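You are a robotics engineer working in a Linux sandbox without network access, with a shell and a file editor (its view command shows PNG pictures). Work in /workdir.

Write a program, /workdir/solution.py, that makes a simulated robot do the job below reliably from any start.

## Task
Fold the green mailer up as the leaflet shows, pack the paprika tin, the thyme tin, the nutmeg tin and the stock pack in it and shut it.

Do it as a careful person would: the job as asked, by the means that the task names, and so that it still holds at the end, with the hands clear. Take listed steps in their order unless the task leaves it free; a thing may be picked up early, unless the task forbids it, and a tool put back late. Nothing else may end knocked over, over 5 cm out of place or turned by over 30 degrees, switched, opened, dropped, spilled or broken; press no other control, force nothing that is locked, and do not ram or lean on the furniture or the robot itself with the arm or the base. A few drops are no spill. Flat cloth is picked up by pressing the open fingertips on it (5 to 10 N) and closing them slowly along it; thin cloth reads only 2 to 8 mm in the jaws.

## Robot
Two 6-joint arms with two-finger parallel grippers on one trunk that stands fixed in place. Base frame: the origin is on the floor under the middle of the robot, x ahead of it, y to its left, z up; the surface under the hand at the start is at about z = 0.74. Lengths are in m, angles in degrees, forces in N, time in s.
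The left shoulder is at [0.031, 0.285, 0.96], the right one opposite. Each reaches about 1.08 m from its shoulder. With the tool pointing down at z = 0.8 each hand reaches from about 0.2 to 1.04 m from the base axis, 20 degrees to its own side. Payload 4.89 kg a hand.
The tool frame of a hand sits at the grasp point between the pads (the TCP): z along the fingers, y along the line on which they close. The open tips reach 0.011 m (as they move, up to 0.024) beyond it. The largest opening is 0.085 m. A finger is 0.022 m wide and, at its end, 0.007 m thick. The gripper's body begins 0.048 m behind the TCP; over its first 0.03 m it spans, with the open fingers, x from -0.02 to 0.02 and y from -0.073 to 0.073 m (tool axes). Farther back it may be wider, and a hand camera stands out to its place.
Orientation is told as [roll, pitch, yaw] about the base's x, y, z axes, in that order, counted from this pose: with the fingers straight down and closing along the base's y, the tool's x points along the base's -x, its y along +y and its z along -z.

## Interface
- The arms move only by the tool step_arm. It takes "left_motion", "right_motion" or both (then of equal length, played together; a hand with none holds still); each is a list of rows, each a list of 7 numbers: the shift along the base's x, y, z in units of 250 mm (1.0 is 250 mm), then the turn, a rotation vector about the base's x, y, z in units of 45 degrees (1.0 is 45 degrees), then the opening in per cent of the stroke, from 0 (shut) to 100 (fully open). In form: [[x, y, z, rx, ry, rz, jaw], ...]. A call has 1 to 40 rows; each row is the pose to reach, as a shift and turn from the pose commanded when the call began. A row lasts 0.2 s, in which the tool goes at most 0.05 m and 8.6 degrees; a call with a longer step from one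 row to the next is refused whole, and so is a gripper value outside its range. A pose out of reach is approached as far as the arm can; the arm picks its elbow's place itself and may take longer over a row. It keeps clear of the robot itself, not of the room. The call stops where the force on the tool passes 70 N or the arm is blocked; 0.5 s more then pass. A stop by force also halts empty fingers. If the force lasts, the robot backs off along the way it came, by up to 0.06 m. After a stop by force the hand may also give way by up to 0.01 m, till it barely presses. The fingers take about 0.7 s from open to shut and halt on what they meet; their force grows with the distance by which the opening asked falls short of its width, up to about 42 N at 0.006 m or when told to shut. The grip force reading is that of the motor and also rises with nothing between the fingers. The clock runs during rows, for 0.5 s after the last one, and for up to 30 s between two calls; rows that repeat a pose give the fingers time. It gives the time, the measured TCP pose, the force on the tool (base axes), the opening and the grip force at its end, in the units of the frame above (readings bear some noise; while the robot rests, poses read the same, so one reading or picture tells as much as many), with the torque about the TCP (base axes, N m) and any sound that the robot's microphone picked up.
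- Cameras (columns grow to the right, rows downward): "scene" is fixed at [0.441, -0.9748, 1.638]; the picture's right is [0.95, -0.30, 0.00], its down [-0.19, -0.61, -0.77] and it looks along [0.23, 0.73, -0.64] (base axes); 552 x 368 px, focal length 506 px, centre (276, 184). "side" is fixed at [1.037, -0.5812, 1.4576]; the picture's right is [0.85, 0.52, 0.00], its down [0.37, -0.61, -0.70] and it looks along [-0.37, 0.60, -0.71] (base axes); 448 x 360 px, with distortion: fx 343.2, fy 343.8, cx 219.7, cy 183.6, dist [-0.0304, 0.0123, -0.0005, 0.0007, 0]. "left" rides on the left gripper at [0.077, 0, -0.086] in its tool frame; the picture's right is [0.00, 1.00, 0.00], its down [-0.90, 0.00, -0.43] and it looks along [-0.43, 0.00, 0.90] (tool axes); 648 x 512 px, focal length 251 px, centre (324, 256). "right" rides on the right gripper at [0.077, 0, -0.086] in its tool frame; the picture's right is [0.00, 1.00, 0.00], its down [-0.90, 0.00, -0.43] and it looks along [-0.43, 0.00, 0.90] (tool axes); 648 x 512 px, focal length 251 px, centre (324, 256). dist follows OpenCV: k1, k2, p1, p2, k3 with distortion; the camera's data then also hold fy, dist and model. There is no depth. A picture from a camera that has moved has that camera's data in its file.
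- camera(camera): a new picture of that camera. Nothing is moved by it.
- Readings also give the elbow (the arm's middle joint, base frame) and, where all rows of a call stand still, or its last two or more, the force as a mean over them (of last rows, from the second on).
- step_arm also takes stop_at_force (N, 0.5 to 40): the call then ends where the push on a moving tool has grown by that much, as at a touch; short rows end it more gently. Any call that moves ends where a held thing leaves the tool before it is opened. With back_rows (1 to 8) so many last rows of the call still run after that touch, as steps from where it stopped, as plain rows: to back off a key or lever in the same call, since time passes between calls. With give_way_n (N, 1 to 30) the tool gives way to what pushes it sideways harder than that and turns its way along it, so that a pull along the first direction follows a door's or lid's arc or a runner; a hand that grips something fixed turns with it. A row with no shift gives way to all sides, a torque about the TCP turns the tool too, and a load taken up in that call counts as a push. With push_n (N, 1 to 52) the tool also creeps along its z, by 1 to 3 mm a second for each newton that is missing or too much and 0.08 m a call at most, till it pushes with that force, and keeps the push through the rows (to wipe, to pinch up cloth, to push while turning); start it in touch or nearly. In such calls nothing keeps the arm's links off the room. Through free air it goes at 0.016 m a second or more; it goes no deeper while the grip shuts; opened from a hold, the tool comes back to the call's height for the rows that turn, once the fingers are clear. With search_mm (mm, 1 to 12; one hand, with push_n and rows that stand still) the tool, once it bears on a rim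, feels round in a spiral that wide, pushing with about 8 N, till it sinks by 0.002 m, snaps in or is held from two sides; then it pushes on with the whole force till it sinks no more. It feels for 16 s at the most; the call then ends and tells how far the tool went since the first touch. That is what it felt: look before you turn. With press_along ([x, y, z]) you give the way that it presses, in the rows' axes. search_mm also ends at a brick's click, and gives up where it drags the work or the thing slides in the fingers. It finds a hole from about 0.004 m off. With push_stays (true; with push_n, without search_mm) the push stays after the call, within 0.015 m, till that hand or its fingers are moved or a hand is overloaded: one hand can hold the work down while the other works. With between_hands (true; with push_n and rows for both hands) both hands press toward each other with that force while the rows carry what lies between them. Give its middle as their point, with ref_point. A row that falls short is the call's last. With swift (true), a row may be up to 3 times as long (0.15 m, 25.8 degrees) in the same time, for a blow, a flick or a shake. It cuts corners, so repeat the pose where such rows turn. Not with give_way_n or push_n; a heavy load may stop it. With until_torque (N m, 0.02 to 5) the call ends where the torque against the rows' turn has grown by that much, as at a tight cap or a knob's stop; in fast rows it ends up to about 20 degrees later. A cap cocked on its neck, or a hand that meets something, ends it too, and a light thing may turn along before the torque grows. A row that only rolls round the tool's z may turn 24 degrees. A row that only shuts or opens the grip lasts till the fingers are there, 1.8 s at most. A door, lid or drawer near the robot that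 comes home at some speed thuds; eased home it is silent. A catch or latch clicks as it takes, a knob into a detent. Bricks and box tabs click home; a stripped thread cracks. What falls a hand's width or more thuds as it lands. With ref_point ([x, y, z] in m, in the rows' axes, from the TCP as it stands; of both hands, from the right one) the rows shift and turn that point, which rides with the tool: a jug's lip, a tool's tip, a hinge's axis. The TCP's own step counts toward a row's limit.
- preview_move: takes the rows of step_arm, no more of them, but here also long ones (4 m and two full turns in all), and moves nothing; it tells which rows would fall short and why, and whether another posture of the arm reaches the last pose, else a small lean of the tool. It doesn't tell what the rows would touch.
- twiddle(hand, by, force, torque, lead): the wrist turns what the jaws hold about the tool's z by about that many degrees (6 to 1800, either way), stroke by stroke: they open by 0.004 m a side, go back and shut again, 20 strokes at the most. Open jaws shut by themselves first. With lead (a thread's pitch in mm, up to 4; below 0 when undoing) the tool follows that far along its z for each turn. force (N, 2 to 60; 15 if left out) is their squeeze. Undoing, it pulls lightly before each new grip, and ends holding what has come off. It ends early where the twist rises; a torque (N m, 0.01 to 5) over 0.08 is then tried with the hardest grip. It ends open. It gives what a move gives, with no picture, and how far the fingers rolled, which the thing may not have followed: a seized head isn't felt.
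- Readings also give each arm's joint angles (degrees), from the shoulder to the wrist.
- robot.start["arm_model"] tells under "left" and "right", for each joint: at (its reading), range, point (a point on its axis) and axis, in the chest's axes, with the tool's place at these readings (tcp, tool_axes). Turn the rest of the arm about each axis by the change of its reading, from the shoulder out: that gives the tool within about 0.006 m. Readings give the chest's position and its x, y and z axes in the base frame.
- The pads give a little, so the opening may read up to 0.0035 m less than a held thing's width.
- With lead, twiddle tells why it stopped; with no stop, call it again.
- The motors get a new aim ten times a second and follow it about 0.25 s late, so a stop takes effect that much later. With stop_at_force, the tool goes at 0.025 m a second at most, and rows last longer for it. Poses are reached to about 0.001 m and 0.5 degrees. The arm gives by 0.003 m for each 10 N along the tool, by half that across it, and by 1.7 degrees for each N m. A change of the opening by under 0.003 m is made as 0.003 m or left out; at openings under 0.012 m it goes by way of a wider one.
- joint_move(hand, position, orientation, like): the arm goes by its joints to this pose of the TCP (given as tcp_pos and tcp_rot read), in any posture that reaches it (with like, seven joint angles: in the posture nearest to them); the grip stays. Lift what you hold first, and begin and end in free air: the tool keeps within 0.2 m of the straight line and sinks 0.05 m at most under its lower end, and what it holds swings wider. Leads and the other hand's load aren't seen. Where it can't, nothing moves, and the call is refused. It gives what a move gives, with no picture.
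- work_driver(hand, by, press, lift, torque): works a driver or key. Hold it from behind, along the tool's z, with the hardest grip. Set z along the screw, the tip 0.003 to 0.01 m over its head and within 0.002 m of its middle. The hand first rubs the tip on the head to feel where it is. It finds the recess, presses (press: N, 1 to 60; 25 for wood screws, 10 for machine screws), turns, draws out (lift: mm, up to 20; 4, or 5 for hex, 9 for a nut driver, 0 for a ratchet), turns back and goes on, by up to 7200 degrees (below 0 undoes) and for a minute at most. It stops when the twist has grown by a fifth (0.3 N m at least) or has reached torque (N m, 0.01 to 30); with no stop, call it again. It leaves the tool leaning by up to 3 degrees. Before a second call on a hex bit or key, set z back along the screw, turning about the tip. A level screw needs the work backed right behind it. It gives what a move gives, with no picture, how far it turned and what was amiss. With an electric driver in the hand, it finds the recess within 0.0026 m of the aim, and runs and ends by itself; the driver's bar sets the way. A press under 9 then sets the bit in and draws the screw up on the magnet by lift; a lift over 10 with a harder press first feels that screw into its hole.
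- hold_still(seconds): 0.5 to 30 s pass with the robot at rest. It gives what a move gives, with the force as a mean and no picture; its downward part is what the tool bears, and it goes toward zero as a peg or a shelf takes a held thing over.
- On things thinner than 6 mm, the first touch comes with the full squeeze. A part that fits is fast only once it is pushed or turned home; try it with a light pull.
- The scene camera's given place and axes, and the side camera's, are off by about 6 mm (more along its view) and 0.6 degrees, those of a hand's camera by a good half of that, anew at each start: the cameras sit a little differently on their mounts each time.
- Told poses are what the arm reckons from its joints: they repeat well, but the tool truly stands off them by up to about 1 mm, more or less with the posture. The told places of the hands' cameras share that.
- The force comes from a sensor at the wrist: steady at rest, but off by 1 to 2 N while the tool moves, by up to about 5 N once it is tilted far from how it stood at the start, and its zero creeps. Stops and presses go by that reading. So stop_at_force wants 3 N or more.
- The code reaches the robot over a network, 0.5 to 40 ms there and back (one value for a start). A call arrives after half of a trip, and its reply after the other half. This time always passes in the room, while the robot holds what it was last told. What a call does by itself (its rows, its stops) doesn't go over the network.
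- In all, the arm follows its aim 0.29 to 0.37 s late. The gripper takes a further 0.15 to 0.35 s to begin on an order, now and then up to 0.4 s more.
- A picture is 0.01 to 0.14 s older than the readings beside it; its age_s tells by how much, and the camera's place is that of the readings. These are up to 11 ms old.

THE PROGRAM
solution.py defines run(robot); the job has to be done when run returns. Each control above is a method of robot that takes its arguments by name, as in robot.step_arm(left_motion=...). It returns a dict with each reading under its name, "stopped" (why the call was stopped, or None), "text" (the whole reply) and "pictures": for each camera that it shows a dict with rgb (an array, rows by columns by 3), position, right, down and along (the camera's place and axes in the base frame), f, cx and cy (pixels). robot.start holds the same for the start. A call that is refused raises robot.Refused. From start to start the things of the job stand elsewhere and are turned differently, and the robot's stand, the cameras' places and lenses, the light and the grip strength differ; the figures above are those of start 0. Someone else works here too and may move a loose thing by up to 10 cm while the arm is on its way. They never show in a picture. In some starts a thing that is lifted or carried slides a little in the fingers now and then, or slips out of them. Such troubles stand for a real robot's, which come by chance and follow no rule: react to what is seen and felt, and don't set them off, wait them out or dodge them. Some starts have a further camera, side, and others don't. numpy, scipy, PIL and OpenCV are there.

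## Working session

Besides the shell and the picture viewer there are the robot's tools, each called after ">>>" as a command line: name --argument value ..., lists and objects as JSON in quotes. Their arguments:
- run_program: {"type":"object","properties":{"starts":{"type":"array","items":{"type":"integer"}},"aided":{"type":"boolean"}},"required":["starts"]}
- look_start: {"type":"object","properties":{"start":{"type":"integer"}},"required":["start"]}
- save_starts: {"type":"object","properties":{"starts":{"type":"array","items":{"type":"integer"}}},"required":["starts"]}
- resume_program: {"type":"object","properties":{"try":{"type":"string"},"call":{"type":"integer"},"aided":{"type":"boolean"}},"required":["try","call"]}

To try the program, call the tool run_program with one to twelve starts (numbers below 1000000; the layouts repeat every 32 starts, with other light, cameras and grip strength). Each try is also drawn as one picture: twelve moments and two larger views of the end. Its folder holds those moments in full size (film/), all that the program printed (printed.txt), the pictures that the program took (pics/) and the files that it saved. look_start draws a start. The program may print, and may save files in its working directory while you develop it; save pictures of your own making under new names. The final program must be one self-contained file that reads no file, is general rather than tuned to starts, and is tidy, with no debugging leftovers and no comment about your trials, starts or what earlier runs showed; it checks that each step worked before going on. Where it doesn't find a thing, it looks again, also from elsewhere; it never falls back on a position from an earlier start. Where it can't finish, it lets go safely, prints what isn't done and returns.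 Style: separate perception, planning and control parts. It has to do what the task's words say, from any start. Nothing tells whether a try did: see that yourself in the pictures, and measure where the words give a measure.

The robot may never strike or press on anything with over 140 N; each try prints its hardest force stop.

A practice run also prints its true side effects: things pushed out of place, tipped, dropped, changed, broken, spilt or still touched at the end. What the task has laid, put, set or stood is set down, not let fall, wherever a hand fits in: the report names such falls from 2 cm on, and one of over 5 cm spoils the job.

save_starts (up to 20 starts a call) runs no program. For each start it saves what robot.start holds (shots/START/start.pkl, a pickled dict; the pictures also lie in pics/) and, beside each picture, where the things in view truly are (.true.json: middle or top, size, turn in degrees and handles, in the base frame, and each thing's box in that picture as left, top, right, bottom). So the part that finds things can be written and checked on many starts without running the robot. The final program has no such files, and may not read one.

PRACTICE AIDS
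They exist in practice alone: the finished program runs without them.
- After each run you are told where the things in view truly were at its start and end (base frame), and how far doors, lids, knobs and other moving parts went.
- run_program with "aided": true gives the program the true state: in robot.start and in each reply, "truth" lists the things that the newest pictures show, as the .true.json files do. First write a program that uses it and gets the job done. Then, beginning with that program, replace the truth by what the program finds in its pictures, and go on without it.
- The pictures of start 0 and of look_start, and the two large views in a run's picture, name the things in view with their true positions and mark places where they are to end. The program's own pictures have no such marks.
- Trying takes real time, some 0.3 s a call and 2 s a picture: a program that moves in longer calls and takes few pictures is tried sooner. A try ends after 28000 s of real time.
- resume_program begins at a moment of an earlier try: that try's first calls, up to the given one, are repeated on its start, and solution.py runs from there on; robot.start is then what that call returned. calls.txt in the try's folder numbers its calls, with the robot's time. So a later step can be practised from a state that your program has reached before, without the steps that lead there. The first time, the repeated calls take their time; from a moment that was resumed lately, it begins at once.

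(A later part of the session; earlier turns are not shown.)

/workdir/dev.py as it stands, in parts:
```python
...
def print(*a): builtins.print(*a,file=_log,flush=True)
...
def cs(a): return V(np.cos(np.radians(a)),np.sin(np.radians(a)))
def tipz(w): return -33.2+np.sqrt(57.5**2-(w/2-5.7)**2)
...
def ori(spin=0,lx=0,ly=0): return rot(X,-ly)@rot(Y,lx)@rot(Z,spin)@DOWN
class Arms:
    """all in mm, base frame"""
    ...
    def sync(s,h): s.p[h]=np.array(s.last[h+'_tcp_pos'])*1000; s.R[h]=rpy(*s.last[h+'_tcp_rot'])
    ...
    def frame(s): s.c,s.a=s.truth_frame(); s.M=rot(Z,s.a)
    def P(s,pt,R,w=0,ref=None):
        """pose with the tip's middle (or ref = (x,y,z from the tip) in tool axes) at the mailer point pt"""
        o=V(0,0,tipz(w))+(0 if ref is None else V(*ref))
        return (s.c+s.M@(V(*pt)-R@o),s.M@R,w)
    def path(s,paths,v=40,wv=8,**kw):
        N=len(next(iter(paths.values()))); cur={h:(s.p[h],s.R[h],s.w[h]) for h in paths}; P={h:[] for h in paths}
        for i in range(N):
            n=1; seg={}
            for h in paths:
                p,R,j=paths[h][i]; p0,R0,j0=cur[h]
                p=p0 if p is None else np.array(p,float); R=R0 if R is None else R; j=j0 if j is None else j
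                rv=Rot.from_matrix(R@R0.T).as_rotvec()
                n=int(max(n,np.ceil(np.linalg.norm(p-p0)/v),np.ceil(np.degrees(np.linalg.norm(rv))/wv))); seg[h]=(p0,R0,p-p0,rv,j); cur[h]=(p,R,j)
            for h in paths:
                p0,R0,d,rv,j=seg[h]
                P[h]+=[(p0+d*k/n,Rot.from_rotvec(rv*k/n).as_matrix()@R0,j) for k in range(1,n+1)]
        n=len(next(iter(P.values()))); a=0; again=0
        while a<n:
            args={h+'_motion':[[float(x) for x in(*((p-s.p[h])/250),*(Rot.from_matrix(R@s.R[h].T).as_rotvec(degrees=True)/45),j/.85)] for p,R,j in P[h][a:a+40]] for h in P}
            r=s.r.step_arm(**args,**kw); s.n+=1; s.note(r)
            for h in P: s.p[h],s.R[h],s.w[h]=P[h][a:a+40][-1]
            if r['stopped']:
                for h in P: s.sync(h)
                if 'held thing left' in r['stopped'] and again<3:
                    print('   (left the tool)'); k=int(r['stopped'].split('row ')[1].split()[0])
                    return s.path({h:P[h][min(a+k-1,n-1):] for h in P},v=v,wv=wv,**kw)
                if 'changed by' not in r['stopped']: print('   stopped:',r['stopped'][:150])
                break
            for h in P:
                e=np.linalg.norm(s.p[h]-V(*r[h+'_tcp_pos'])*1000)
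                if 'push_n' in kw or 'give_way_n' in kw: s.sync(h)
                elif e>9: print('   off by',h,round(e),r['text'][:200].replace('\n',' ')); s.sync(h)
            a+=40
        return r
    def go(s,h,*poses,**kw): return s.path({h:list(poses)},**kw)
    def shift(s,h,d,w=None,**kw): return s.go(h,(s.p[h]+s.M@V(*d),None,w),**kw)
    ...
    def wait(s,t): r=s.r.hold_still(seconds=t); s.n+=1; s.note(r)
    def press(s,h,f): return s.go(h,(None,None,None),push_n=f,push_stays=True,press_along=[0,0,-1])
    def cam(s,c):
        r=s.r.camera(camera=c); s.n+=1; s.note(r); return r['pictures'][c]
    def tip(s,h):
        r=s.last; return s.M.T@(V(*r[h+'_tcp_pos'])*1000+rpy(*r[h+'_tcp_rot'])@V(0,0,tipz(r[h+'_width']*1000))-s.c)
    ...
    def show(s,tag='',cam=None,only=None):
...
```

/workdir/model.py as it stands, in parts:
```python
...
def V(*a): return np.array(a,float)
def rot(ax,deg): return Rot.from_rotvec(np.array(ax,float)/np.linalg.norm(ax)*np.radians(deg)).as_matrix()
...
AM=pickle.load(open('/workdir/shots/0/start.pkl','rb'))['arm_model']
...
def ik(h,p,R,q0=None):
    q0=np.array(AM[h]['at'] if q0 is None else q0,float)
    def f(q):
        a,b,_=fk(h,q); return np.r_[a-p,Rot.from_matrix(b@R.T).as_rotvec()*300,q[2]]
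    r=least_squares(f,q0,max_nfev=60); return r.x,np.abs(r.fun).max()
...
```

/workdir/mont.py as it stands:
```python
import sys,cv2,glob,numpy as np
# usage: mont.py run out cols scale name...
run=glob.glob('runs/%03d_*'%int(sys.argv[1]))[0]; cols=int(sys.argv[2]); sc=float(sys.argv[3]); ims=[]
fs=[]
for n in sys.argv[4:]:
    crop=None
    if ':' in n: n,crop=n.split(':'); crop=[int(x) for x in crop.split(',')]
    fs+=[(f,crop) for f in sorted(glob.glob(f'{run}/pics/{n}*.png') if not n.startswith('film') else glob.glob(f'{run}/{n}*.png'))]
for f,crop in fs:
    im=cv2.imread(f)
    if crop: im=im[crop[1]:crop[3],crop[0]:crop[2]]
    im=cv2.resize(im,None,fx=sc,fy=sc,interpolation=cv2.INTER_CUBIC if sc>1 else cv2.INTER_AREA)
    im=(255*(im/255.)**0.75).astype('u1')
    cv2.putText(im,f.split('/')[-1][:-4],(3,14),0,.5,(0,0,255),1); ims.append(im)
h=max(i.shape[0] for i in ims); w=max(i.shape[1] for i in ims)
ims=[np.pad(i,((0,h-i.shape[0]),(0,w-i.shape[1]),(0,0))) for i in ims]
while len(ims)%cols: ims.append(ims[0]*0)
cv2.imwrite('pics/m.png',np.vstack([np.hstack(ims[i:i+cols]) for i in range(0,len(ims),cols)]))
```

```bash
cd /workdir && ./lg
```

```text
/workdir/runs/019_start30
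#3 pressed t5 l(-135,1,3) F(-0,-3,10) w30 r(135,0,3) F(0,-1,10) w30 | M(0,0) 0.2 
#4 moved t8 l(-58,-165,3) F(-3,3,10) w30 r(183,-45,3) F(-3,4,10) w30 | M(48,-92) 21.7 
dragged [647.  17. 740.] -65.03414976555622 goal (634, 0) -60
#8 pressed t13 l(-135,-3,3) F(-2,-2,10) w30 r(136,-2,3) F(-0,-2,11) w30 | M(0,0) 0.0 
#9 moved t15 l(-114,35,3) F(-1,-4,8) w30 r(132,-75,3) F(-1,5,9) w30 | M(9,-13) -20.2 
dragged [639.   3. 740.] -85.00426376475497 goal (634, 0) -90
#13 pressed t19 l(-135,-1,3) F(-1,-2,9) w30 r(135,-3,3) F(0,-1,9) w30 | M(0,0) 0.0 
#14 moved t21 l(-132,6,3) F(-1,-4,9) w30 r(137,-17,3) F(-1,5,8) w30 | M(2,-3) -4.6 
dragged [635.   1. 740.] -89.81115769354194 goal (634, 0) -90
#19 held t28 l(-35,5,8) F(-1,-4,15) w86 r(150,-103,95) F(-0,0,-0) w0 | M(1,-0) 0.1 
#21 up t33 l(-34,6,7) F(-3,-6,35) w86 r(51,-103,-12) F(2,-4,-8) w0 | M(1,2) 0.6 FW=16
#22 push t36 l(-34,7,7) F(-1,-5,35) w86 r(48,-41,40) F(1,-6,-2) w0 | M(1,3) 0.9 FW=118
#23 push t38 l(-34,8,7) F(0,-3,35) w86 r(48,-23,29) F(-1,-12,9) w0 | M(1,4) 1.5 FW=143 LFE=-17 RFE=-17
#24 dwell t44 l(-34,8,7) F(0,-3,35) w86 r(48,-21,27) F(-1,-8,6) w0 | M(1,4) 1.5 FW=146 LFE=-27 RFE=-27
#25 released t47 l(-34,8,7) F(0,-3,36) w86 r(49,-77,38) F(1,-2,-3) w0 | M(1,4) 1.4 FW=85 LFE=-12 RFE=-12
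[-0.  -1.   0.1]
   off by left 16 time: 49.1 left_tcp_pos: [0.6446, 0.0357, 0.7616] left_tcp_rot: [0.3, 24.8, 0.4] left_force: [0.7, -0.3, 0.7] left_ft_torque: [0.04, 0.07, -0.02] left_width: 0.0847 left_gripper_force: 0.0 left_joint 
#30 held t54 l(-45,10,6) F(-1,-3,11) w86 r(49,-110,107) F(1,-2,-2) w85 | M(-0,-1) -0.3 FW=85 LFE=-12 RFE=-12
#34 end t57 l(-45,10,5) F(-3,-7,25) w86 r(150,198,94) F(-1,0,-0) w85 | M(-0,-1) -0.4 FW=85 LFE=-12 RFE=-12?
wall 89.52492785453796
```

```bash
cd /workdir && python - <<'E'
s=open('dev.py').read()
s=s.replace("""                if 'push_n' in kw or 'give_way_n' in kw: s.sync(h)
""","""                if 'push_n' in kw or 'give_way_n' in kw: s.sync(h)
                elif h in s.loose: s.sync(h); s.loose.discard(h)
""")
s=s.replace("s.n=0;","s.n=0; s.loose=set();")
s=s.replace("    def cam(s,c):","    def unpress(s,h,up=25): s.loose.add(h); return s.go(h,(s.p[h]-s.R[h][:,2]*up,None,None))\n    def cam(s,c):")
open('dev.py','w').write(s)
E
cat > steps.py <<'E'
def hold(A,h,pt,R,w,f,high=80):
    A.go(h,A.P((*pt,high),R,w),A.P((*pt,16),R,w),A.P((*pt,13),R,w)); A.go(h,A.P((*pt,-4),R,w),v=2,stop_at_force=3); A.press(h,f)
def back(A):
    A.frame(); x=-10
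    hold(A,'left',(-145,-21),ori(-90,-35,0),30,25,100); A.show('held')
    R=ori(0,0,0); face=(11,0,0); h='right'
    A.go(h,A.P((120,-40,130),R,0),A.P((x,292,60),R,0,face),A.P((x,292,6),R,0,face))
    A.go(h,A.P((x,292,-4),R,0,face),v=1.5,stop_at_force=3); A.show('table'); z0=A.tip(h)[2]+.2
    A.go(h,A.P((x,270,z0),R,0,face),v=1.5,stop_at_force=5); A.show('edge'); y0=A.tip(h)[1]-11
    def arc(a):
        r=np.interp(a,[0,10,30,70,115],[y0-59-2,y0-59-4,y0-59-7,205,200]); c,s=cs(a)
        return A.P((x,59+r*c,z0+r*s),ori(0,np.interp(a,[20,90],[0,15]),np.interp(a,[0,5,70,115],[0,0,25,25])),0,face)
    for aa in ((0,1,2,3,4,5),(7,9,12,15),(20,25,30),(40,50,60),(70,80,90),(100,110,120)):
        A.go(h,*[arc(a) for a in aa],v=25); A.show('arc %d'%aa[-1])
    def out(a,r=50):
        c,s=cs(a); return A.P((x,59+r*c+2*s,1.5+r*s-2*c),ori(0,15,np.interp(a,[115,145],[25,10])),0,face)
    A.go(h,out(118,150),out(116,100),out(115,50)); A.show('down')
    for a in (130,140,148): A.go(h,out(a),v=6); A.show('push %d'%a)
    A.wait(6); A.show('dwell','side')
    A.go(h,*[out(a) for a in (130,115)],A.P((x,64,52),ori(0,15,35),0,face),A.P((x,90,52),ori(0,15,40),0,face)); A.show('released','side')
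E
cat > e3.py <<'E'
def run(robot):
    A=Arms(robot); print(robot.start['text'])
    A.unpress('left'); A.shift('right',(0,-20,60)); A.shift('left',(0,0,60))
    back(A)
    print('wall',time.time()-A.t0)
E
cat dev.py steps.py e3.py > solution.py; sed -n 20,30p runs/019_start30/calls.txt | cut -c1-150
```

```text
20 31.2 s step_arm
21 33.1 s step_arm
22 36.1 s step_arm
23 37.6 s step_arm
24 44.1 s hold_still
25 46.6 s step_arm
26 48.3 s step_arm
27 49.1 s step_arm
28 51.4 s step_arm
29 53.0 s step_arm
30 53.8 s step_arm
```

>>> resume_program --try "019_start30" --call 25 --aided true

```text
start 30: the program crashed; ended at 64 s after 9 calls; force stops 0; side effects: spice box left side is still touched; picture: runs/020_start30/film.png
truly, at the start (base frame, m): green mailer middle [0.737, 0.07, 0.741], turned -87.0 degrees; paprika tin middle [0.69, 0.374, 0.75], turned 116.0 degrees; green mailer inside top [0.741, 0.071, 0.743], turned -87.0 degrees; thyme tin middle [0.881, 0.312, 0.75], turned -131.0 degrees; nutmeg tin middle [0.9, -0.347, 0.75], turned 127.0 degrees; stock pack middle [0.641, -0.396, 0.749], turned -160.0 degrees; green mailer left front ear middle [0.643, 0.191, 0.741], turned to -0.0 degrees (shut 90.0, open 0.0); green mailer left wall top middle [0.727, 0.235, 0.741], turned to 0.0 degrees (shut 90.0, open 0.0); green mailer left inner wall middle [0.725, 0.267, 0.741], turned to 0.0 degrees (shut 90.0, open 0.0); green mailer left outer wall middle [0.729, 0.203, 0.741], turned to -0.0 degrees (shut 90.0, open 0.0); green mailer left back ear middle [0.816, 0.201, 0.741], turned to 0.0 degrees (shut 90.0, open 0.0); green mailer front wall middle [0.65, 0.065, 0.741], turned to 0.0 degrees (shut 90.0, open 0.0);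 green mailer back wall middle [0.825, 0.076, 0.741], turned to -0.0 degrees (shut 90.0, open 0.0); green mailer left lid wing middle [0.906, 0.194, 0.741], turned to 0.0 degrees (shut 90.0, open 0.0); green mailer lid middle [0.911, 0.081, 0.741], turned to -0.0 degrees (shut 90.0, open 0.0); green mailer right front ear middle [0.658, -0.061, 0.741], turned to -0.0 degrees (shut 90.0, open 0.0)
truly, at the end (base frame, m): green mailer middle [0.642, 0.0, 0.742], turned -89.0 degrees; paprika tin middle [0.69, 0.374, 0.75], turned 116.0 degrees; green mailer inside top [0.646, 0.0, 0.743], turned -89.0 degrees; thyme tin middle [0.881, 0.312, 0.75], turned -131.0 degrees; nutmeg tin middle [0.9, -0.347, 0.75], turned 127.0 degrees; stock pack middle [0.641, -0.396, 0.749], turned -160.0 degrees; green mailer left wall top middle [0.638, 0.165, 0.741], turned to 0.7 degrees (shut 90.0, open 0.0); green mailer left outer wall middle [0.638, 0.132, 0.741], turned to -0.1 degrees (shut 90.0, open 0.0); green mailer left inner wall middle [0.637, 0.196, 0.742], turned to 0.0 degrees (shut 90.0, open 0.0); green mailer left front ear middle [0.572, 0.124, 0.769], turned to -11.7 degrees (shut 90.0, open 0.0); green mailer tuck flap middle [0.899, 0.006, 0.742], turned to 0.0 degrees (shut 90.0, open 0.0); green mailer left back ear middle [0.725, 0.128, 0.742], turned to 0.0 degrees (shut 90.0, open 0.0); green mailer lid middle [0.816, 0.004, 0.742], turned to 0.0 degrees (shut 90.0, open 0.0); green mailer right lid wing middle [0.82, -0.109, 0.742], turned to 0.0 degrees (shut 90.0, open 0.0); green mailer front wall middle [0.58, -0.002, 0.77], turned to 85.3 degrees (shut 90.0, open 0.0); green mailer left lid wing middle [0.815, 0.118, 0.742], turned to 0.0 degrees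 (shut 90.0, open 0.0)
truly, parts that move: green mailer left front ear turns from 90 (shut) to 0 (open) degrees: -0 at the start, -27.2 to -0 on the way, -11.7 at the end; green mailer left wall top turns from 90 (shut) to 0 (open) degrees: 0 at the start, 0 to 0.7 on the way, 0.7 at the end; green mailer left inner wall turns from 90 (shut) to 0 (open) degrees: 0 at the start, 0 to 0 on the way, 0 at the end; green mailer left outer wall turns from 90 (shut) to 0 (open) degrees: -0 at the start, -0.1 to -0 on the way, -0.1 at the end; green mailer left back ear turns from 90 (shut) to 0 (open) degrees: 0 at the start, 0 to 0 on the way, 0 at the end; green mailer front wall turns from 90 (shut) to 0 (open) degrees: 0 at the start, 0 to 146.1 on the way, 85.3 at the end; green mailer back wall turns from 90 (shut) to 0 (open) degrees: -0 at the start, -0 to -0 on the way, -0 at the end; green mailer left lid wing turns from 90 (shut) to 0 (open) degrees: 0 at the start, 0 to 0 on the way, 0 at the end
Traceback (most recent call last):
  File "solution.py", line 118, in run
    back(A)
    ~~~~^^^
  File "solution.py", line 102, in back
    A.go(h,A.P((x,292,-4),R,0,face),v=1.5,stop_at_force=3); A.show('table'); z0=A.tip(h)[2]+.2
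    ~~~~^^^^^^^^^^^^^^^^^^^^^^^^^^^^^^^^^^^^^^^^^^^^^^^^^^
  File "solution.py", line 74, in go
    def go(s,h,*poses,**kw): return s.path({h:list(poses)},**kw)
                                    ~~~~~~^^^^^^^^^^^^^^^^^^^^^^
  File "solution.py", line 58, in path
    r=s.r.step_arm(**args,**kw); s.n+=1; s.note(r)
Refused: row 1 steps farther than a row can; nothing moved
```

```bash
cd /workdir && ./lg
```

```text
/workdir/runs/020_start30
time: 46.6
left_tcp_pos: [0.6469, 0.0345, 0.7564]
left_tcp_rot: [0.4, 24.2, 1.1]
left_force: [-3.3, -0.4, 35.9]
left_still pressing with: 35
left_ft_torque: [0.34, -0.04, 0.3]
left_width: 0.086
left_gripper_force: 3.8
left_joint angles: [19.5, 53.9, 0.0, 65.8, 96.7, 82.1, 18.9]
left_elbow: [0.3819, 0.2989, 1.2101]
right_tcp_pos: [0.5428, -0.054, 0.7954]
right_tcp_rot: [-41.5, -10.9, 99.3]
right_force: [-1.7, -0.9, -2.7]
right_ft_torque: [0.19, -0.38, 0.06]
right_width: 0.0
right_gripper_force: 30.6
right_joint angles: [25.5, 39.5, 0.0, 127.8, 209.8, 92.8, -70.8]
right_elbow: [0.3011, -0.297, 1.2879]
right joints allow a turn about the tool's z of: [240.0, -100.0]
chest position: [-0.0008, -0.0, 0.96]
chest axes: [[1.0, 0.0, 0.0009], [0.0, 1.0, 0.0], [-0.0009, 0.0, 1.0]]
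#6 held t57 l(-145,-20,9) F(-2,-3,12) w30 r(46,-105,99) F(0,-1,-2) w0 | M(0,0) 0.0 FW=85 LFE=-12 RFE=-12
   off by right 96 time: 61.8 left_tcp_pos: [0.619, 0.1585, 0.7677] left_tcp_rot: [0.2, -35.4, -89.1] left_force: [-1.5, 0.6, 23.7] left_still pressing with: 25 left_ft_torque: [-0.44, 0.16, 0.04] left_width: 0.0296 lef
   off by right 55 time: 63.6 left_tcp_pos: [0.619, 0.1584, 0.7677] left_tcp_rot: [0.2, -35.3, -89.1] left_force: [-2.2, 1.9, 25.0] left_still pressing with: 25 left_ft_torque: [-0.43, 0.17, 0.02] left_width: 0.0296 lef
```

```bash
cd /workdir && cat runs/020_start30/log.txt | tail -2 | cut -c1-900; ls runs/020_start30/film; python mont.py 20 2 1 film/1[01]
```

```text
   off by right 96 time: 61.8 left_tcp_pos: [0.619, 0.1585, 0.7677] left_tcp_rot: [0.2, -35.4, -89.1] left_force: [-1.5, 0.6, 23.7] left_still pressing with: 25 left_ft_torque: [-0.44, 0.16, 0.04] left_width: 0.0296 lef
   off by right 55 time: 63.6 left_tcp_pos: [0.619, 0.1584, 0.7677] left_tcp_rot: [0.2, -35.3, -89.1] left_force: [-2.2, 1.9, 25.0] left_still pressing with: 25 left_ft_torque: [-0.43, 0.17, 0.02] left_width: 0.0296 lef
00_0s.png
01_5s.png
02_12s.png
03_17s.png
04_22s.png
05_27s.png
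06_33s.png
07_44s.png
08_49s.png
09_54s.png
10_62s.png
11_64s.png
```

View /workdir/runs/020_start30/film.png

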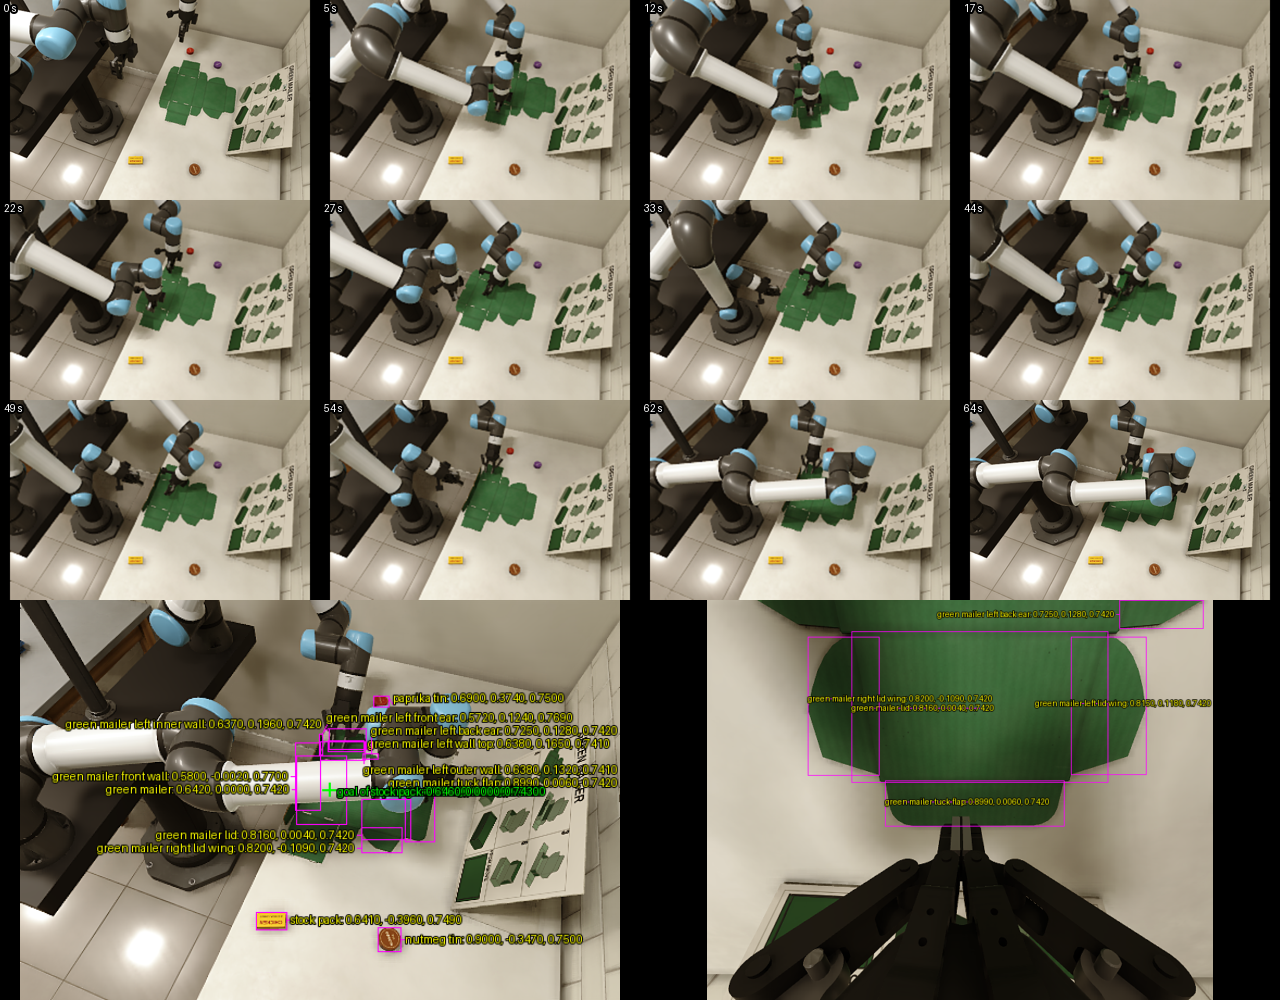

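```bash
cd /workdir && python - <<'E'
from model import *
np.set_printoptions(precision=1,suppress=True,linewidth=160)
m=AM['right']
for k in m: print(k,np.round(np.array(m[k],float),3).tolist())
R0=np.diag([-1.,1,-1])
for y in (0,-60,-120):
  for lean in (0,10,20,30):
    R=rot([0,1,0],-lean+1e-9)@R0; q=None; out=[]
    for x in range(800,1200,10):
        q2,e=ik('right',V(x,y,740)-R@V(0,0,24),R,q)
        if e>1: break
        q=q2; best=x
    print(y,lean,best,q)
E
```

```text
at [1.68, 0.36, 0.0, 101.2, 101.57, 89.99, 1.68]
range [[-170.0, 170.0], [-95.0, 112.0], [0.0, 0.0], [2.0, 164.0], [-66.0, 273.0], [-170.0, 170.0], [-175.0, 175.0]]
point [[0.06, -0.42, 0.0], [0.056, -0.282, 0.0], [0.056, -0.282, 0.0], [0.062, -0.413, 0.425], [0.446, -0.402, 0.346], [0.443, -0.275, 0.346], [0.543, -0.272, 0.246]]
axis [[0.0, 0.0, 1.0], [-0.029, 1.0, 0.0], [0.0, 0.0, 0.0], [-0.029, 1.0, 0.0], [0.029, -1.0, 0.0], [-1.0, -0.029, -0.0], [0.0, 0.0, -1.0]]
slides [0.0, 0.0, 0.0, 0.0, 0.0, 0.0, 0.0]
tcp [0.543, -0.272, 0.104]
tool_axes [[-1.0, 0.0, -0.0], [0.0, 1.0, 0.0], [0.0, 0.0, -1.0]]
0 0 880 [18.8 81.2  0.  11.6 92.8 90.  18.8]
0 10 930 [18.7 86.8 -0.   2.9 99.2 93.2 18.4]
0 20 970 [ 18.8  87.6  -0.    5.3 112.   96.3  17.7]
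0 30 1000 [ 19.   87.2  -0.   11.4 127.2  99.4  16.6]
-60 0 910 [14.6 82.6 -0.   8.7 91.3 90.  14.6]
-60 10 960 [14.5 88.3  0.  -0.  98.1 92.5 14.3]
-60 20 1000 [ 14.6  90.2  -0.   -0.  109.7  94.9  13.8]
-60 30 1030 [ 14.8  88.7  -0.    8.3 126.2  97.3  12.9]
-120 0 930 [10.7 80.5 -0.  12.9 93.5 90.  10.7]
-120 10 980 [ 10.6  85.5  -0.    5.7 101.   91.8  10.5]
-120 20 1020 [ 10.7  86.8  -0.    7.1 113.7  93.6  10. ]
-120 30 1050 [ 10.8  86.7  -0.   12.7 128.9  95.4   9.4]
```

```bash
cd /workdir && python - <<'E'
from model import *
np.set_printoptions(precision=1,suppress=True,linewidth=160)
R0=np.diag([-1.,1,-1])
for y in (0,-60):
 for back in (0,20,35):
  for lean in (0,20,35,45):
    R=rot([0,1,0],back+1e-9)@rot([1,0,0],lean+1e-9)@R0; q=None; best=None
    for x in range(600,1200,10):
        q2,e=ik('right',V(x,y,740+(50 if back else 0))-R@V(0,0,24),R,q)
        if e>1 or q2[3]<10: break
        q=q2; best=x
    print(y,back,lean,best,q)
E
```

```text
0 0 0 880 [18.8 81.2  0.  11.6 92.8 90.  18.8]
0 0 20 920 [12.6 82.1  0.  13.1 99.8 70.5 13.4]
0 0 35 940 [  8.5  84.   -0.   14.4 104.3  55.4  10.4]
0 0 45 950 [  6.2  86.7  -0.   13.1 106.   45.3   8.8]
0 20 0 770 [19.2 73.7  0.  17.2 72.  83.6 18.1]
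0 20 20 820 [12.8 74.5 -0.  18.9 78.3 66.1 13.1]
0 20 35 860 [ 8.6 78.5  0.  15.3 79.8 52.5 10.2]
0 20 45 880 [ 6.3 79.6  0.  17.2 83.  43.2  8.6]
0 35 0 700 [19.3 75.5 -0.  14.9 57.  79.1 16. ]
0 35 20 760 [12.8 78.9  0.  10.6 59.2 63.1 11.8]
0 35 35 800 [ 8.7 78.9  0.  14.6 64.1 50.4  9.2]
0 35 45 830 [ 6.3 81.3  0.  13.2 65.2 41.6  7.8]
-60 0 0 900 [14.8 77.4 -0.  19.4 96.8 90.  14.8]
-60 0 20 940 [ 8.6 81.6  0.  14.  98.6 70.2  9.2]
-60 0 35 950 [  4.7  80.8  -0.   20.3 104.4  55.1   5.7]
-60 0 45 960 [  2.4  84.1  -0.   17.6 104.1  45.1   3.4]
-60 20 0 800 [14.9 74.4 -0.  15.8 70.8 85.  14.1]
-60 20 20 840 [ 8.8 74.3 -0.  18.7 76.3 67.2  8.9]
-60 20 35 870 [ 4.7 76.2 -0.  19.3 78.8 53.5  5.5]
-60 20 45 890 [ 2.4 78.5 -0.  18.5 79.3 44.2  3.3]
-60 35 0 730 [15.1 76.4  0.  13.  55.3 81.4 12.4]
-60 35 20 770 [ 8.9 74.2  0.  20.  62.2 65.1  8. ]
-60 35 35 810 [ 4.8 76.9 -0.  18.1 63.  52.4  4.9]
-60 35 45 840 [ 2.4 80.8  0.  13.4 61.3 43.6  2.9]
```

```bash
cd /workdir
cat > steps.py <<'E'
def hold(A,h,pt,R,w,f,high=80):
    A.go(h,A.P((*pt,high),R,w),A.P((*pt,16),R,w),A.P((*pt,13),R,w)); A.go(h,A.P((*pt,-4),R,w),v=2,stop_at_force=3); A.press(h,f)
def back(A):
    A.frame(); face=(11,0,0); h='right'
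    hold(A,'left',(-25,8),ori(0,0,-20),85,30,90); A.show('held')
    R=rot(Z,-19)@ori(0,40,0); n=V(*cs(71),0); e=V(104,221,0); tipc=(11,0,-5.5)
    A.go(h,A.P((200,-20,130),ori(30,30),0),A.P(e+n*9+Z*60,R,0,tipc),A.P(e+n*9+Z*14,R,0,tipc),A.P(e+n*9+Z*12,R,0,tipc))
    A.go(h,A.P(e+n*9,R,0,tipc),v=1.5,stop_at_force=3); A.show('table')
    A.shift(h,-n*22+Z*.3,v=1.5,stop_at_force=5); A.show('edge')
    p0=A.M.T@(A.p[h]+A.R[h]@V(11,0,tipz(0)-5.5)-A.c); print(p0)
    def arc(a):
        r=p0[1]-59-np.interp(a,[0,10,30,70,100],[2,3,5,14,20]); c,s=cs(a); x=np.interp(a,[40,100],[p0[0],88])
        return A.P((x,59+r*c,p0[2]+r*s),rot(Z,np.interp(a,[10,60],[-19,0]))@ori(0,40,np.interp(a,[10,50,100],[0,15,5])),0,tipc)
    for aa in ((0,1,2,3,4,5),(7,9,12,15),(20,25,30),(40,50,60),(70,80,90,100)):
        A.go(h,*[arc(a) for a in aa],v=25); A.show('arc %d'%aa[-1])
    A.wait(1)
    A.go(h,*[arc(a) for a in (85,70,55,40)]); A.show('released','side')
    A.unpress('left'); A.shift('left',(0,0,50)); A.frame()
    hold(A,'left',(-150,-21),ori(-90,-35,0),40,35,100); A.show('held')
    def out(a,r,x,lx,ly):
        c,s=cs(a); return A.P((x,59+r*c+2*s,1.5+r*s-2*c),ori(0,lx,ly),0,(11,0,-3))
    A.go(h,*[out(a,145,80,40,np.interp(a,[50,100],[20,5])) for a in (42,55,70,85,100,112,122)]); A.show('lid')
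    A.go(h,out(121,100,30,35,10),out(118,50,-20,30,15),v=25); A.show('down')
    for a in (130,140,148): A.go(h,out(a,50,-20,30,10),v=6); A.show('push %d'%a)
    A.wait(6); A.show('dwell','side')
    A.go(h,*[out(a,50,-20,35,l) for a,l in ((130,10),(115,15),(100,22),(80,30))]); A.show('released','side')
E
cat dev.py steps.py e3.py | grep -v "print(robot.start" | sed 's/^def run(robot):/def run(robot):\n    A=Arms(robot)/' > solution.py
```

```text
(no output)
```

>>> resume_program --try "019_start30" --call 25 --aided true

```text
start 30: the program ran to its end; ended at 103 s after 31 calls; force stops 0; side effects: spice box left side is still touched; picture: runs/021_start30/film.png
truly, at the start (base frame, m): green mailer middle [0.737, 0.07, 0.741], turned -87.0 degrees; paprika tin middle [0.69, 0.374, 0.75], turned 116.0 degrees; green mailer inside top [0.741, 0.071, 0.743], turned -87.0 degrees; thyme tin middle [0.881, 0.312, 0.75], turned -131.0 degrees; nutmeg tin middle [0.9, -0.347, 0.75], turned 127.0 degrees; stock pack middle [0.641, -0.396, 0.749], turned -160.0 degrees; green mailer left front ear middle [0.643, 0.191, 0.741], turned to -0.0 degrees (shut 90.0, open 0.0); green mailer left wall top middle [0.727, 0.235, 0.741], turned to 0.0 degrees (shut 90.0, open 0.0); green mailer left inner wall middle [0.725, 0.267, 0.741], turned to 0.0 degrees (shut 90.0, open 0.0); green mailer left outer wall middle [0.729, 0.203, 0.741], turned to -0.0 degrees (shut 90.0, open 0.0); green mailer left back ear middle [0.816, 0.201, 0.741], turned to 0.0 degrees (shut 90.0, open 0.0); green mailer front wall middle [0.65, 0.065, 0.741], turned to 0.0 degrees (shut 90.0, open 0.0); green mailer back wall middle [0.825, 0.076, 0.741], turned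 to -0.0 degrees (shut 90.0, open 0.0); green mailer left lid wing middle [0.906, 0.194, 0.741], turned to 0.0 degrees (shut 90.0, open 0.0); green mailer lid middle [0.911, 0.081, 0.741], turned to -0.0 degrees (shut 90.0, open 0.0); green mailer right front ear middle [0.658, -0.061, 0.741], turned to -0.0 degrees (shut 90.0, open 0.0)
truly, at the end (base frame, m): green mailer middle [0.639, 0.0, 0.742], turned -89.0 degrees; paprika tin middle [0.69, 0.374, 0.75], turned 116.0 degrees; green mailer inside top [0.643, 0.0, 0.743], turned -89.0 degrees; thyme tin middle [0.881, 0.312, 0.75], turned -131.0 degrees; nutmeg tin middle [0.9, -0.347, 0.75], turned 127.0 degrees; stock pack middle [0.641, -0.396, 0.749], turned -160.0 degrees; green mailer left wall top middle [0.635, 0.165, 0.741], turned to 0.9 degrees (shut 90.0, open 0.0); green mailer left outer wall middle [0.636, 0.133, 0.741], turned to -0.1 degrees (shut 90.0, open 0.0); green mailer left inner wall middle [0.635, 0.197, 0.742], turned to -0.0 degrees (shut 90.0, open 0.0); green mailer back wall middle [0.727, 0.002, 0.742], turned to -0.0 degrees (shut 90.0, open 0.0); green mailer left front ear middle [0.57, 0.124, 0.769], turned to -11.7 degrees (shut 90.0, open 0.0); green mailer lid middle [0.814, 0.004, 0.742], turned to 0.1 degrees (shut 90.0, open 0.0); green mailer left back ear middle [0.723, 0.128, 0.742], turned to 0.0 degrees (shut 90.0, open 0.0); green mailer right back ear middle [0.729, -0.124, 0.742], turned to 0.0 degrees (shut 90.0, open 0.0); green mailer left lid wing middle [0.812, 0.118, 0.742], turned to 0.2 degrees (shut 90.0, open 0.0); green mailer front wall middle [0.578, -0.001, 0.77], turned to 85.3 degrees (shut 90.0, open 0.0)
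truly, parts that move: green mailer left front ear turns from 90 (shut) to 0 (open) degrees: -0 at the start, -11.7 to -0 on the way, -11.7 at the end; green mailer left wall top turns from 90 (shut) to 0 (open) degrees: 0 at the start, 0 to 0.9 on the way, 0.9 at the end; green mailer left inner wall turns from 90 (shut) to 0 (open) degrees: 0 at the start, 0 to 0 on the way, -0 at the end; green mailer left outer wall turns from 90 (shut) to 0 (open) degrees: -0 at the start, -0.1 to -0 on the way, -0.1 at the end; green mailer left back ear turns from 90 (shut) to 0 (open) degrees: 0 at the start, 0 to 0 on the way, 0 at the end; green mailer front wall turns from 90 (shut) to 0 (open) degrees: 0 at the start, 0 to 85.4 on the way, 85.3 at the end; green mailer back wall turns from 90 (shut) to 0 (open) degrees: -0 at the start, -0 to 9.1 on the way, -0 at the end; green mailer left lid wing turns from 90 (shut) to 0 (open) degrees: 0 at the start, 0 to 0.2 on the way, 0.2 at the end
```

```bash
cd /workdir && ./lg
```

```text
/workdir/runs/021_start30
#6 held t56 l(-25,8,7) F(-2,-2,10) w86 r(46,-104,98) F(-0,-2,-2) w0 | M(0,0) 0.0 FW=85 LFE=-12 RFE=-12
#8 table t62 l(-25,8,6) F(-5,-6,29) w86 r(106,241,3) F(1,-1,-2) w0 | M(0,1) 0.1 FW=85 LFE=-12 RFE=-12?
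#9 edge t65 l(-25,8,6) F(-5,-6,29) w86 r(104,233,3) F(1,-1,-3) w0 | M(0,1) 0.1 FW=85 LFE=-12 RFE=-12?
[103.6 221.9   6.9]
#10 arc 5 t67 l(-25,8,6) F(-5,-6,30) w86 r(104,232,17) F(2,5,-4) w0 | M(0,1) 0.1 BW=3 FW=85 LFE=-12 L=2 RFE=-12? RLW=2
#11 arc 15 t68 l(-25,8,6) F(-5,-6,29) w86 r(104,226,45) F(1,5,-3) w0 | M(0,0) -0.3 BW=9 FW=85 LFE=-12 L=8 RFE=-12? RLW=5
#12 arc 30 t69 l(-25,8,6) F(-4,-6,29) w86 r(102,206,80) F(1,-0,-4) w0 | M(0,0) -0.1 FW=85 LFE=-12 RFE=-12?
#13 arc 60 t72 l(-25,8,6) F(-4,-6,29) w86 r(95,144,132) F(0,0,-3) w0 | M(0,0) -0.1 FW=85 LFE=-12 RFE=-12
#14 arc 100 t74 l(-25,8,6) F(-4,-5,28) w86 r(85,44,142) F(0,-0,-3) w0 | M(0,0) -0.1 FW=85 LFE=-12 RFE=-12
#17 released t78 l(-25,8,6) F(-4,-6,29) w86 r(102,188,101) F(2,0,-3) w0 | M(0,1) -0.1 FW=85 LFE=-12 RFE=-12
#22 held t86 l(-149,-20,9) F(-1,-3,12) w41 r(102,190,101) F(1,1,-4) w0 | M(0,0) -0.1 FW=85 LFE=-12 RFE=-12?
#23 lid t90 l(-150,-20,9) F(-0,-8,36) w42 r(78,-6,122) F(0,1,-3) w0 | M(0,0) 0.1 FW=85 LFE=-12 RFE=-12
#24 down t91 l(-150,-20,9) F(1,-8,36) w42 r(-21,47,41) F(1,1,-3) w0 | M(0,0) 0.1 FW=85 LFE=-12 RFE=-12?
#25 push 130 t92 l(-150,-20,9) F(-0,-8,36) w42 r(-21,39,36) F(0,1,-2) w0 | M(0,0) 0.1 FW=85 LFE=-12 RFE=-12?
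#26 push 140 t94 l(-150,-20,9) F(0,-8,36) w42 r(-21,32,31) F(1,0,-2) w0 | M(0,0) 0.1 FW=85 LFE=-12 RFE=-12?
#27 push 148 t94 l(-150,-20,9) F(0,-8,35) w42 r(-22,28,25) F(1,1,-2) w0 | M(0,0) 0.1 FW=85 LFE=-12 RFE=-12?
#29 dwell t101 l(-150,-20,9) F(-0,-7,36) w42 r(-22,28,25) F(1,1,-2) w0 | M(0,0) 0.1 FW=85 LFE=-12 RFE=-12?
#31 released t103 l(-150,-20,9) F(-0,-8,35) w42 r(-22,77,43) F(0,1,-3) w0 | M(0,0) 0.0 FW=85 LFE=-12 RFE=-12?
wall 82.64684820175171
```

```bash
cd /workdir && cat > steps.py <<'E'
def hold(A,h,pt,R,w,f,high=80,low=13):
    A.go(h,A.P((*pt,high),R,w),A.P((*pt,low+3),R,w),A.P((*pt,low),R,w)); A.go(h,A.P((*pt,-4),R,w),v=2,stop_at_force=3); A.press(h,f)
def back(A):
    A.frame(); h='right'; tipc=(0,0,-5.5)
    R=ori(0,0,0); RW=ori(0,55,0)
    A.path({'left':[A.P((-60,-104,60),R,0),A.P((-40,-104,10),R,0)],h:[A.P((170,150,90),ori(0,30),0),A.P((135,243,40),RW,0,tipc)]})
    A.go('left',A.P((-40,-104,-4),R,0),v=3); A.show('seesaw','side')
    A.go(h,A.P((120,243,12),RW,0,tipc),A.P((74,243,12),RW,0,tipc),A.P((74,240,32),RW,0,tipc),v=15); A.show('under')
    A.go('left',A.P((-40,-104,30),R,0)); A.show('let go')
    R=ori(0,0,-20); A.go('left',A.P((-25,0,50),R,85),A.P((-25,0,25),R,85)); A.go('left',A.P((-25,0,10),R,85),v=5); A.press('left',25); A.show('held')
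    def out(a,r,x,lx,ly):
        c,s=cs(a); return A.P((x,59+r*c+13*s,1.5+r*s-13*c),ori(0,lx,ly),0,tipc)
    def lid(a): return out(a,np.interp(a,[15,60],[183,165]),74,np.interp(a,[15,90],[55,45]),np.interp(a,[15,50,100],[0,15,5]))
    for aa in ((15,20,30),(40,50,60),(70,80,90,100)):
        A.go(h,*[lid(a) for a in aa],v=25); A.show('arc %d'%aa[-1])
    A.go(h,*[lid(a) for a in (85,70,55,40)]); A.show('released','side')
    A.unpress('left'); A.shift('left',(0,0,50)); A.frame()
    hold(A,'left',(-150,-25),ori(-90,-35,0),45,35,100); A.show('held')
    A.go(h,*[lid(a) for a in (55,70,85,100,112,122)]); A.show('lid')
    A.go(h,out(121,100,30,35,10),out(118,47,-20,30,15),v=25); A.show('down')
    for a in (130,140,148): A.go(h,out(a,47,-20,30,10),v=6); A.show('push %d'%a)
    A.wait(6); A.show('dwell','side')
    A.go(h,*[out(a,47,-20,35,l) for a,l in ((130,10),(115,15),(100,22),(80,30))]); A.show('released','side')
E
cat > e3.py <<'E'
def run(robot):
    A=Arms(robot)
    back(A)
    print('wall',time.time()-A.t0)
E
cat dev.py steps.py e3.py > solution.py; sed -n 14,16p runs/019_start30/calls.txt | cut -c1-150
```

```text
14 21.0 s step_arm
15 22.1 s step_arm
16 23.9 s step_arm
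```

>>> resume_program --try "019_start30" --call 15 --aided true

```text
start 30: the program ran to its end; ended at 68 s after 27 calls; force stops 0; side effects: spice box left side is still touched; picture: runs/022_start30/film.png
truly, at the start (base frame, m): green mailer middle [0.737, 0.07, 0.741], turned -87.0 degrees; paprika tin middle [0.69, 0.374, 0.75], turned 116.0 degrees; green mailer inside top [0.741, 0.071, 0.743], turned -87.0 degrees; thyme tin middle [0.881, 0.312, 0.75], turned -131.0 degrees; nutmeg tin middle [0.9, -0.347, 0.75], turned 127.0 degrees; stock pack middle [0.641, -0.396, 0.749], turned -160.0 degrees; green mailer left front ear middle [0.643, 0.191, 0.741], turned to -0.0 degrees (shut 90.0, open 0.0); green mailer left wall top middle [0.727, 0.235, 0.741], turned to 0.0 degrees (shut 90.0, open 0.0); green mailer left inner wall middle [0.725, 0.267, 0.741], turned to 0.0 degrees (shut 90.0, open 0.0); green mailer left outer wall middle [0.729, 0.203, 0.741], turned to -0.0 degrees (shut 90.0, open 0.0); green mailer left back ear middle [0.816, 0.201, 0.741], turned to 0.0 degrees (shut 90.0, open 0.0); green mailer front wall middle [0.65, 0.065, 0.741], turned to 0.0 degrees (shut 90.0, open 0.0); green mailer back wall middle [0.825, 0.076, 0.741], turned to -0.0 degrees (shut 90.0, open 0.0); green mailer left lid wing middle [0.906, 0.194, 0.741], turned to 0.0 degrees (shut 90.0, open 0.0); green mailer lid middle [0.911, 0.081, 0.741], turned to -0.0 degrees (shut 90.0, open 0.0); green mailer right front ear middle [0.658, -0.061, 0.741], turned to -0.0 degrees (shut 90.0, open 0.0)
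truly, at the end (base frame, m): green mailer middle [0.627, 0.005, 0.742], turned -86.0 degrees; paprika tin middle [0.69, 0.374, 0.75], turned 116.0 degrees; green mailer inside top [0.631, 0.005, 0.743], turned -86.0 degrees; thyme tin middle [0.881, 0.312, 0.75], turned -131.0 degrees; nutmeg tin middle [0.9, -0.347, 0.75], turned 127.0 degrees; stock pack middle [0.641, -0.396, 0.749], turned -160.0 degrees; green mailer left wall top middle [0.616, 0.169, 0.742], turned to 1.5 degrees (shut 90.0, open 0.0); green mailer back wall middle [0.688, 0.009, 0.771], turned to 85.3 degrees (shut 90.0, open 0.0); green mailer left outer wall middle [0.618, 0.137, 0.741], turned to -0.1 degrees (shut 90.0, open 0.0); green mailer left inner wall middle [0.614, 0.201, 0.742], turned to 0.0 degrees (shut 90.0, open 0.0); green mailer lid middle [0.672, 0.008, 0.854], turned to 23.6 degrees (shut 90.0, open 0.0); green mailer left front ear middle [0.532, 0.125, 0.742], turned to 0.0 degrees (shut 90.0, open 0.0); green mailer left back ear middle [0.68, 0.135, 0.769], turned to -0.4 degrees (shut 90.0, open 0.0); green mailer left lid wing middle [0.664, 0.121, 0.855], turned to 0.0 degrees (shut 90.0, open 0.0); green mailer right back ear middle [0.696, -0.117, 0.769], turned to -0.4 degrees (shut 90.0, open 0.0); green mailer right lid wing middle [0.679, -0.105, 0.855], turned to 0.0 degrees (shut 90.0, open 0.0)
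truly, parts that move: green mailer left front ear turns from 90 (shut) to 0 (open) degrees: -0 at the start, -0 to -0 on the way, 0 at the end; green mailer left wall top turns from 90 (shut) to 0 (open) degrees: 0 at the start, 0 to 1.5 on the way, 1.5 at the end; green mailer left inner wall turns from 90 (shut) to 0 (open) degrees: 0 at the start, 0 to 0 on the way, 0 at the end; green mailer left outer wall turns from 90 (shut) to 0 (open) degrees: -0 at the start, -0.1 to -0 on the way, -0.1 at the end; green mailer left back ear turns from 90 (shut) to 0 (open) degrees: 0 at the start, -12.7 to 0 on the way, -0.4 at the end; green mailer front wall turns from 90 (shut) to 0 (open) degrees: 0 at the start, -3.2 to 0 on the way, 0 at the end; green mailer back wall turns from 90 (shut) to 0 (open) degrees: -0 at the start, -0.3 to 142 on the way, 85.3 at the end; green mailer left lid wing turns from 90 (shut) to 0 (open) degrees: 0 at the start, 0 to 0 on the way, 0 at the end
```

```bash
cd /workdir && ./lg
```

```text
/workdir/runs/022_start30
#3 seesaw t27 l(-40,-104,-2) F(-1,-2,4) w0 r(130,243,37) F(2,0,-6) w0 | M(-0,-1) 0.2 tilt10 FW=-3
#4 under t30 l(-40,-104,-2) F(-1,-1,4) w0 r(69,240,29) F(2,-0,-4) w0 | M(-0,-2) -0.1 tilt11 FW=-3
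#5 let go t31 l(-41,-104,31) F(0,0,-1) w0 r(69,240,28) F(1,0,-4) w0 | M(-3,-5) 2.7 tilt8 
#8 held t35 l(-25,-0,7) F(-1,-0,4) w85 r(70,241,29) F(2,0,-6) w0 | M(-4,-5) 3.6 BW=9 L=6
#9 arc 30 t36 l(-25,0,6) F(-4,-5,24) w86 r(72,221,78) F(6,8,-3) w0 | M(-4,-5) 3.7 BW=15 L=20
#10 arc 60 t38 l(-26,1,6) F(-4,-3,24) w86 r(71,152,135) F(2,2,-5) w0 | M(-5,-4) 4.6 BW=28 L=48
#11 arc 100 t40 l(-26,1,6) F(-6,-3,25) w86 r(70,43,163) F(0,2,-4) w0 | M(-5,-4) 4.6 BW=71 L=45
#13 released t43 l(-26,1,6) F(-6,-3,25) w86 r(69,199,99) F(1,-1,-4) w0 | M(-5,-4) 4.6 BW=29 L=22
#18 held t50 l(-150,-25,9) F(-1,-3,12) w46 r(90,198,100) F(1,0,-4) w0 | M(0,0) 0.1 BW=29? L=22
#19 lid t55 l(-150,-24,9) F(-1,-6,34) w46 r(70,-18,145) F(1,1,-2) w0 | M(0,0) 0.1 BW=29? L=40
#20 down t57 l(-150,-24,9) F(-1,-7,36) w46 r(-23,48,44) F(2,3,-0) w0 | M(0,0) -0.0 BW=119 L=24
#21 push 130 t58 l(-150,-24,9) F(-1,-6,35) w46 r(-23,38,41) F(0,4,-1) w0 | M(0,0) 0.0 BW=131 L=24
#22 push 140 t59 l(-150,-24,9) F(-1,-6,35) w46 r(-23,33,38) F(0,7,-1) w0 | M(1,-0) -0.4 BW=136 LBE=-2 L=24 RBE=-2
#23 push 148 t60 l(-150,-24,9) F(-0,-6,35) w46 r(-22,29,35) F(2,11,3) w0 | M(1,-2) -0.7 BW=140 LBE=-6 L=24 RBE=-6
#25 dwell t66 l(-150,-24,9) F(-1,-6,35) w46 r(-22,27,34) F(2,8,1) w0 | M(1,-2) -0.7 BW=142 LBE=-13 L=24 RBE=-13
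#27 released t68 l(-150,-24,9) F(-0,-5,34) w46 r(-23,77,42) F(0,1,-3) w0 | M(1,-2) -0.7 BW=85 L=24
wall 74.47522473335266
```

```bash
cd /workdir && cat > steps.py <<'E'
def hold(A,h,pt,R,w,f,high=80,low=13):
    A.go(h,A.P((*pt,high),R,w),A.P((*pt,low+3),R,w),A.P((*pt,low),R,w)); A.go(h,A.P((*pt,-4),R,w),v=2,stop_at_force=3); A.press(h,f)
def back(A):
    A.frame(); h='right'; tipc=(0,0,-5.5)
    R=ori(0,0,0); RW=ori(-90,70,0)
    A.path({'left':[A.P((-60,-104,60),R,0),A.P((-40,-104,10),R,0)],h:[A.P((170,150,90),ori(-45,35),0),A.P((115,252,40),RW,0,tipc)]})
    A.go('left',A.P((-40,-104,-4),R,0),v=3); A.show('seesaw')
    A.go(h,A.P((105,252,26),RW,0,tipc),A.P((66,252,26),RW,0,tipc),v=20); A.show('under')
    A.go('left',A.P((-40,-104,6),R,0),A.P((-40,-104,8),R,0),v=2); A.show('let go')
    R=ori(0,0,-25); A.go('left',A.P((-40,-95,40),R,85),A.P((-25,-10,45),R,85),A.P((-25,-10,25),R,85)); A.go('left',A.P((-25,-10,9),R,85),v=5); A.press('left',25); A.show('held')
    def out(a,r,x,spin,lx,ly):
        c,s=cs(a); return A.P((x,59+r*c+13*s,1.5+r*s-13*c),ori(spin,lx,ly),0,tipc)
    def lid(a): return out(a,194,66,np.interp(a,[15,90],[-90,0]),np.interp(a,[15,90],[70,50]),np.interp(a,[15,100],[0,5]))
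    for aa in ((15,20,30),(40,50,60),(70,80,90,100,110)):
        A.go(h,*[lid(a) for a in aa],v=30); A.show('arc %d'%aa[-1])
    A.go(h,*[lid(a) for a in (90,70,55,45)]); A.show('released','side')
    A.unpress('left'); A.shift('left',(0,0,50)); A.frame()
    hold(A,'left',(-150,-25),ori(-90,-35,0),45,35,100); A.show('held')
    A.go(h,*[lid(a) for a in (55,70,85,100,112,122)]); A.show('lid')
    A.go(h,out(122,190,55,0,40,10),out(121,100,30,0,35,10),out(118,47,-20,0,30,15),v=30); A.show('down')
    A.go(h,*[out(a,47,-20,0,30,10) for a in (130,140,148)],v=8); A.show('push')
    A.wait(6); A.show('dwell')
    A.go(h,*[out(a,47,-20,0,35,l) for a,l in ((130,10),(115,15),(100,22),(80,30))]); A.show('released','side')
    A.go(h,A.P((120,110,90),ori(0,40,15),0),A.P((230,80,120),ori(20,30,0),0),A.P((220,-100,110),ori(60,20,-10),0)); A.unpress('left'); A.shift('left',(0,0,70))
def front(A):
    A.frame()
    hold(A,'left',(-35,10),ori(0,-0,0),85,35,100); A.show('held')
    def out(a,r=50,x=55):
        c,s=cs(a); t=np.interp(a,[0,60,145],[45,45,25]); R=ori(90,20,-t)
        return A.P((x,-59-r*c-7*s,1.5+r*s-7*c),R,0,(0,0,-5.5))
    R=ori(90,20,-45)
    A.go('right',A.P((80,-160,60),R,0),A.P((55,-160,-25),R,0),A.P((55,-125,-25),R,0))
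    A.go('right',A.P((55,-104,-20),R,0),A.P((55,-104,-5),R,0),v=8); A.show('up')
    A.go('right',*[out(b) for b in range(20,121,10)],v=12); A.show('push')
    A.go('right',*[out(b) for b in (130,140,146,149)],v=12); A.show('push')
    A.wait(6); A.show('dwell')
    A.go('right',*[out(b) for b in range(135,60,-15)]); A.show('released','side')
E
cat > e3.py <<'E'
def run(robot):
    A=Arms(robot)
    back(A); front(A)
    print('wall',time.time()-A.t0)
E
cat dev.py steps.py e3.py > solution.py
```

```text
(no output)
```

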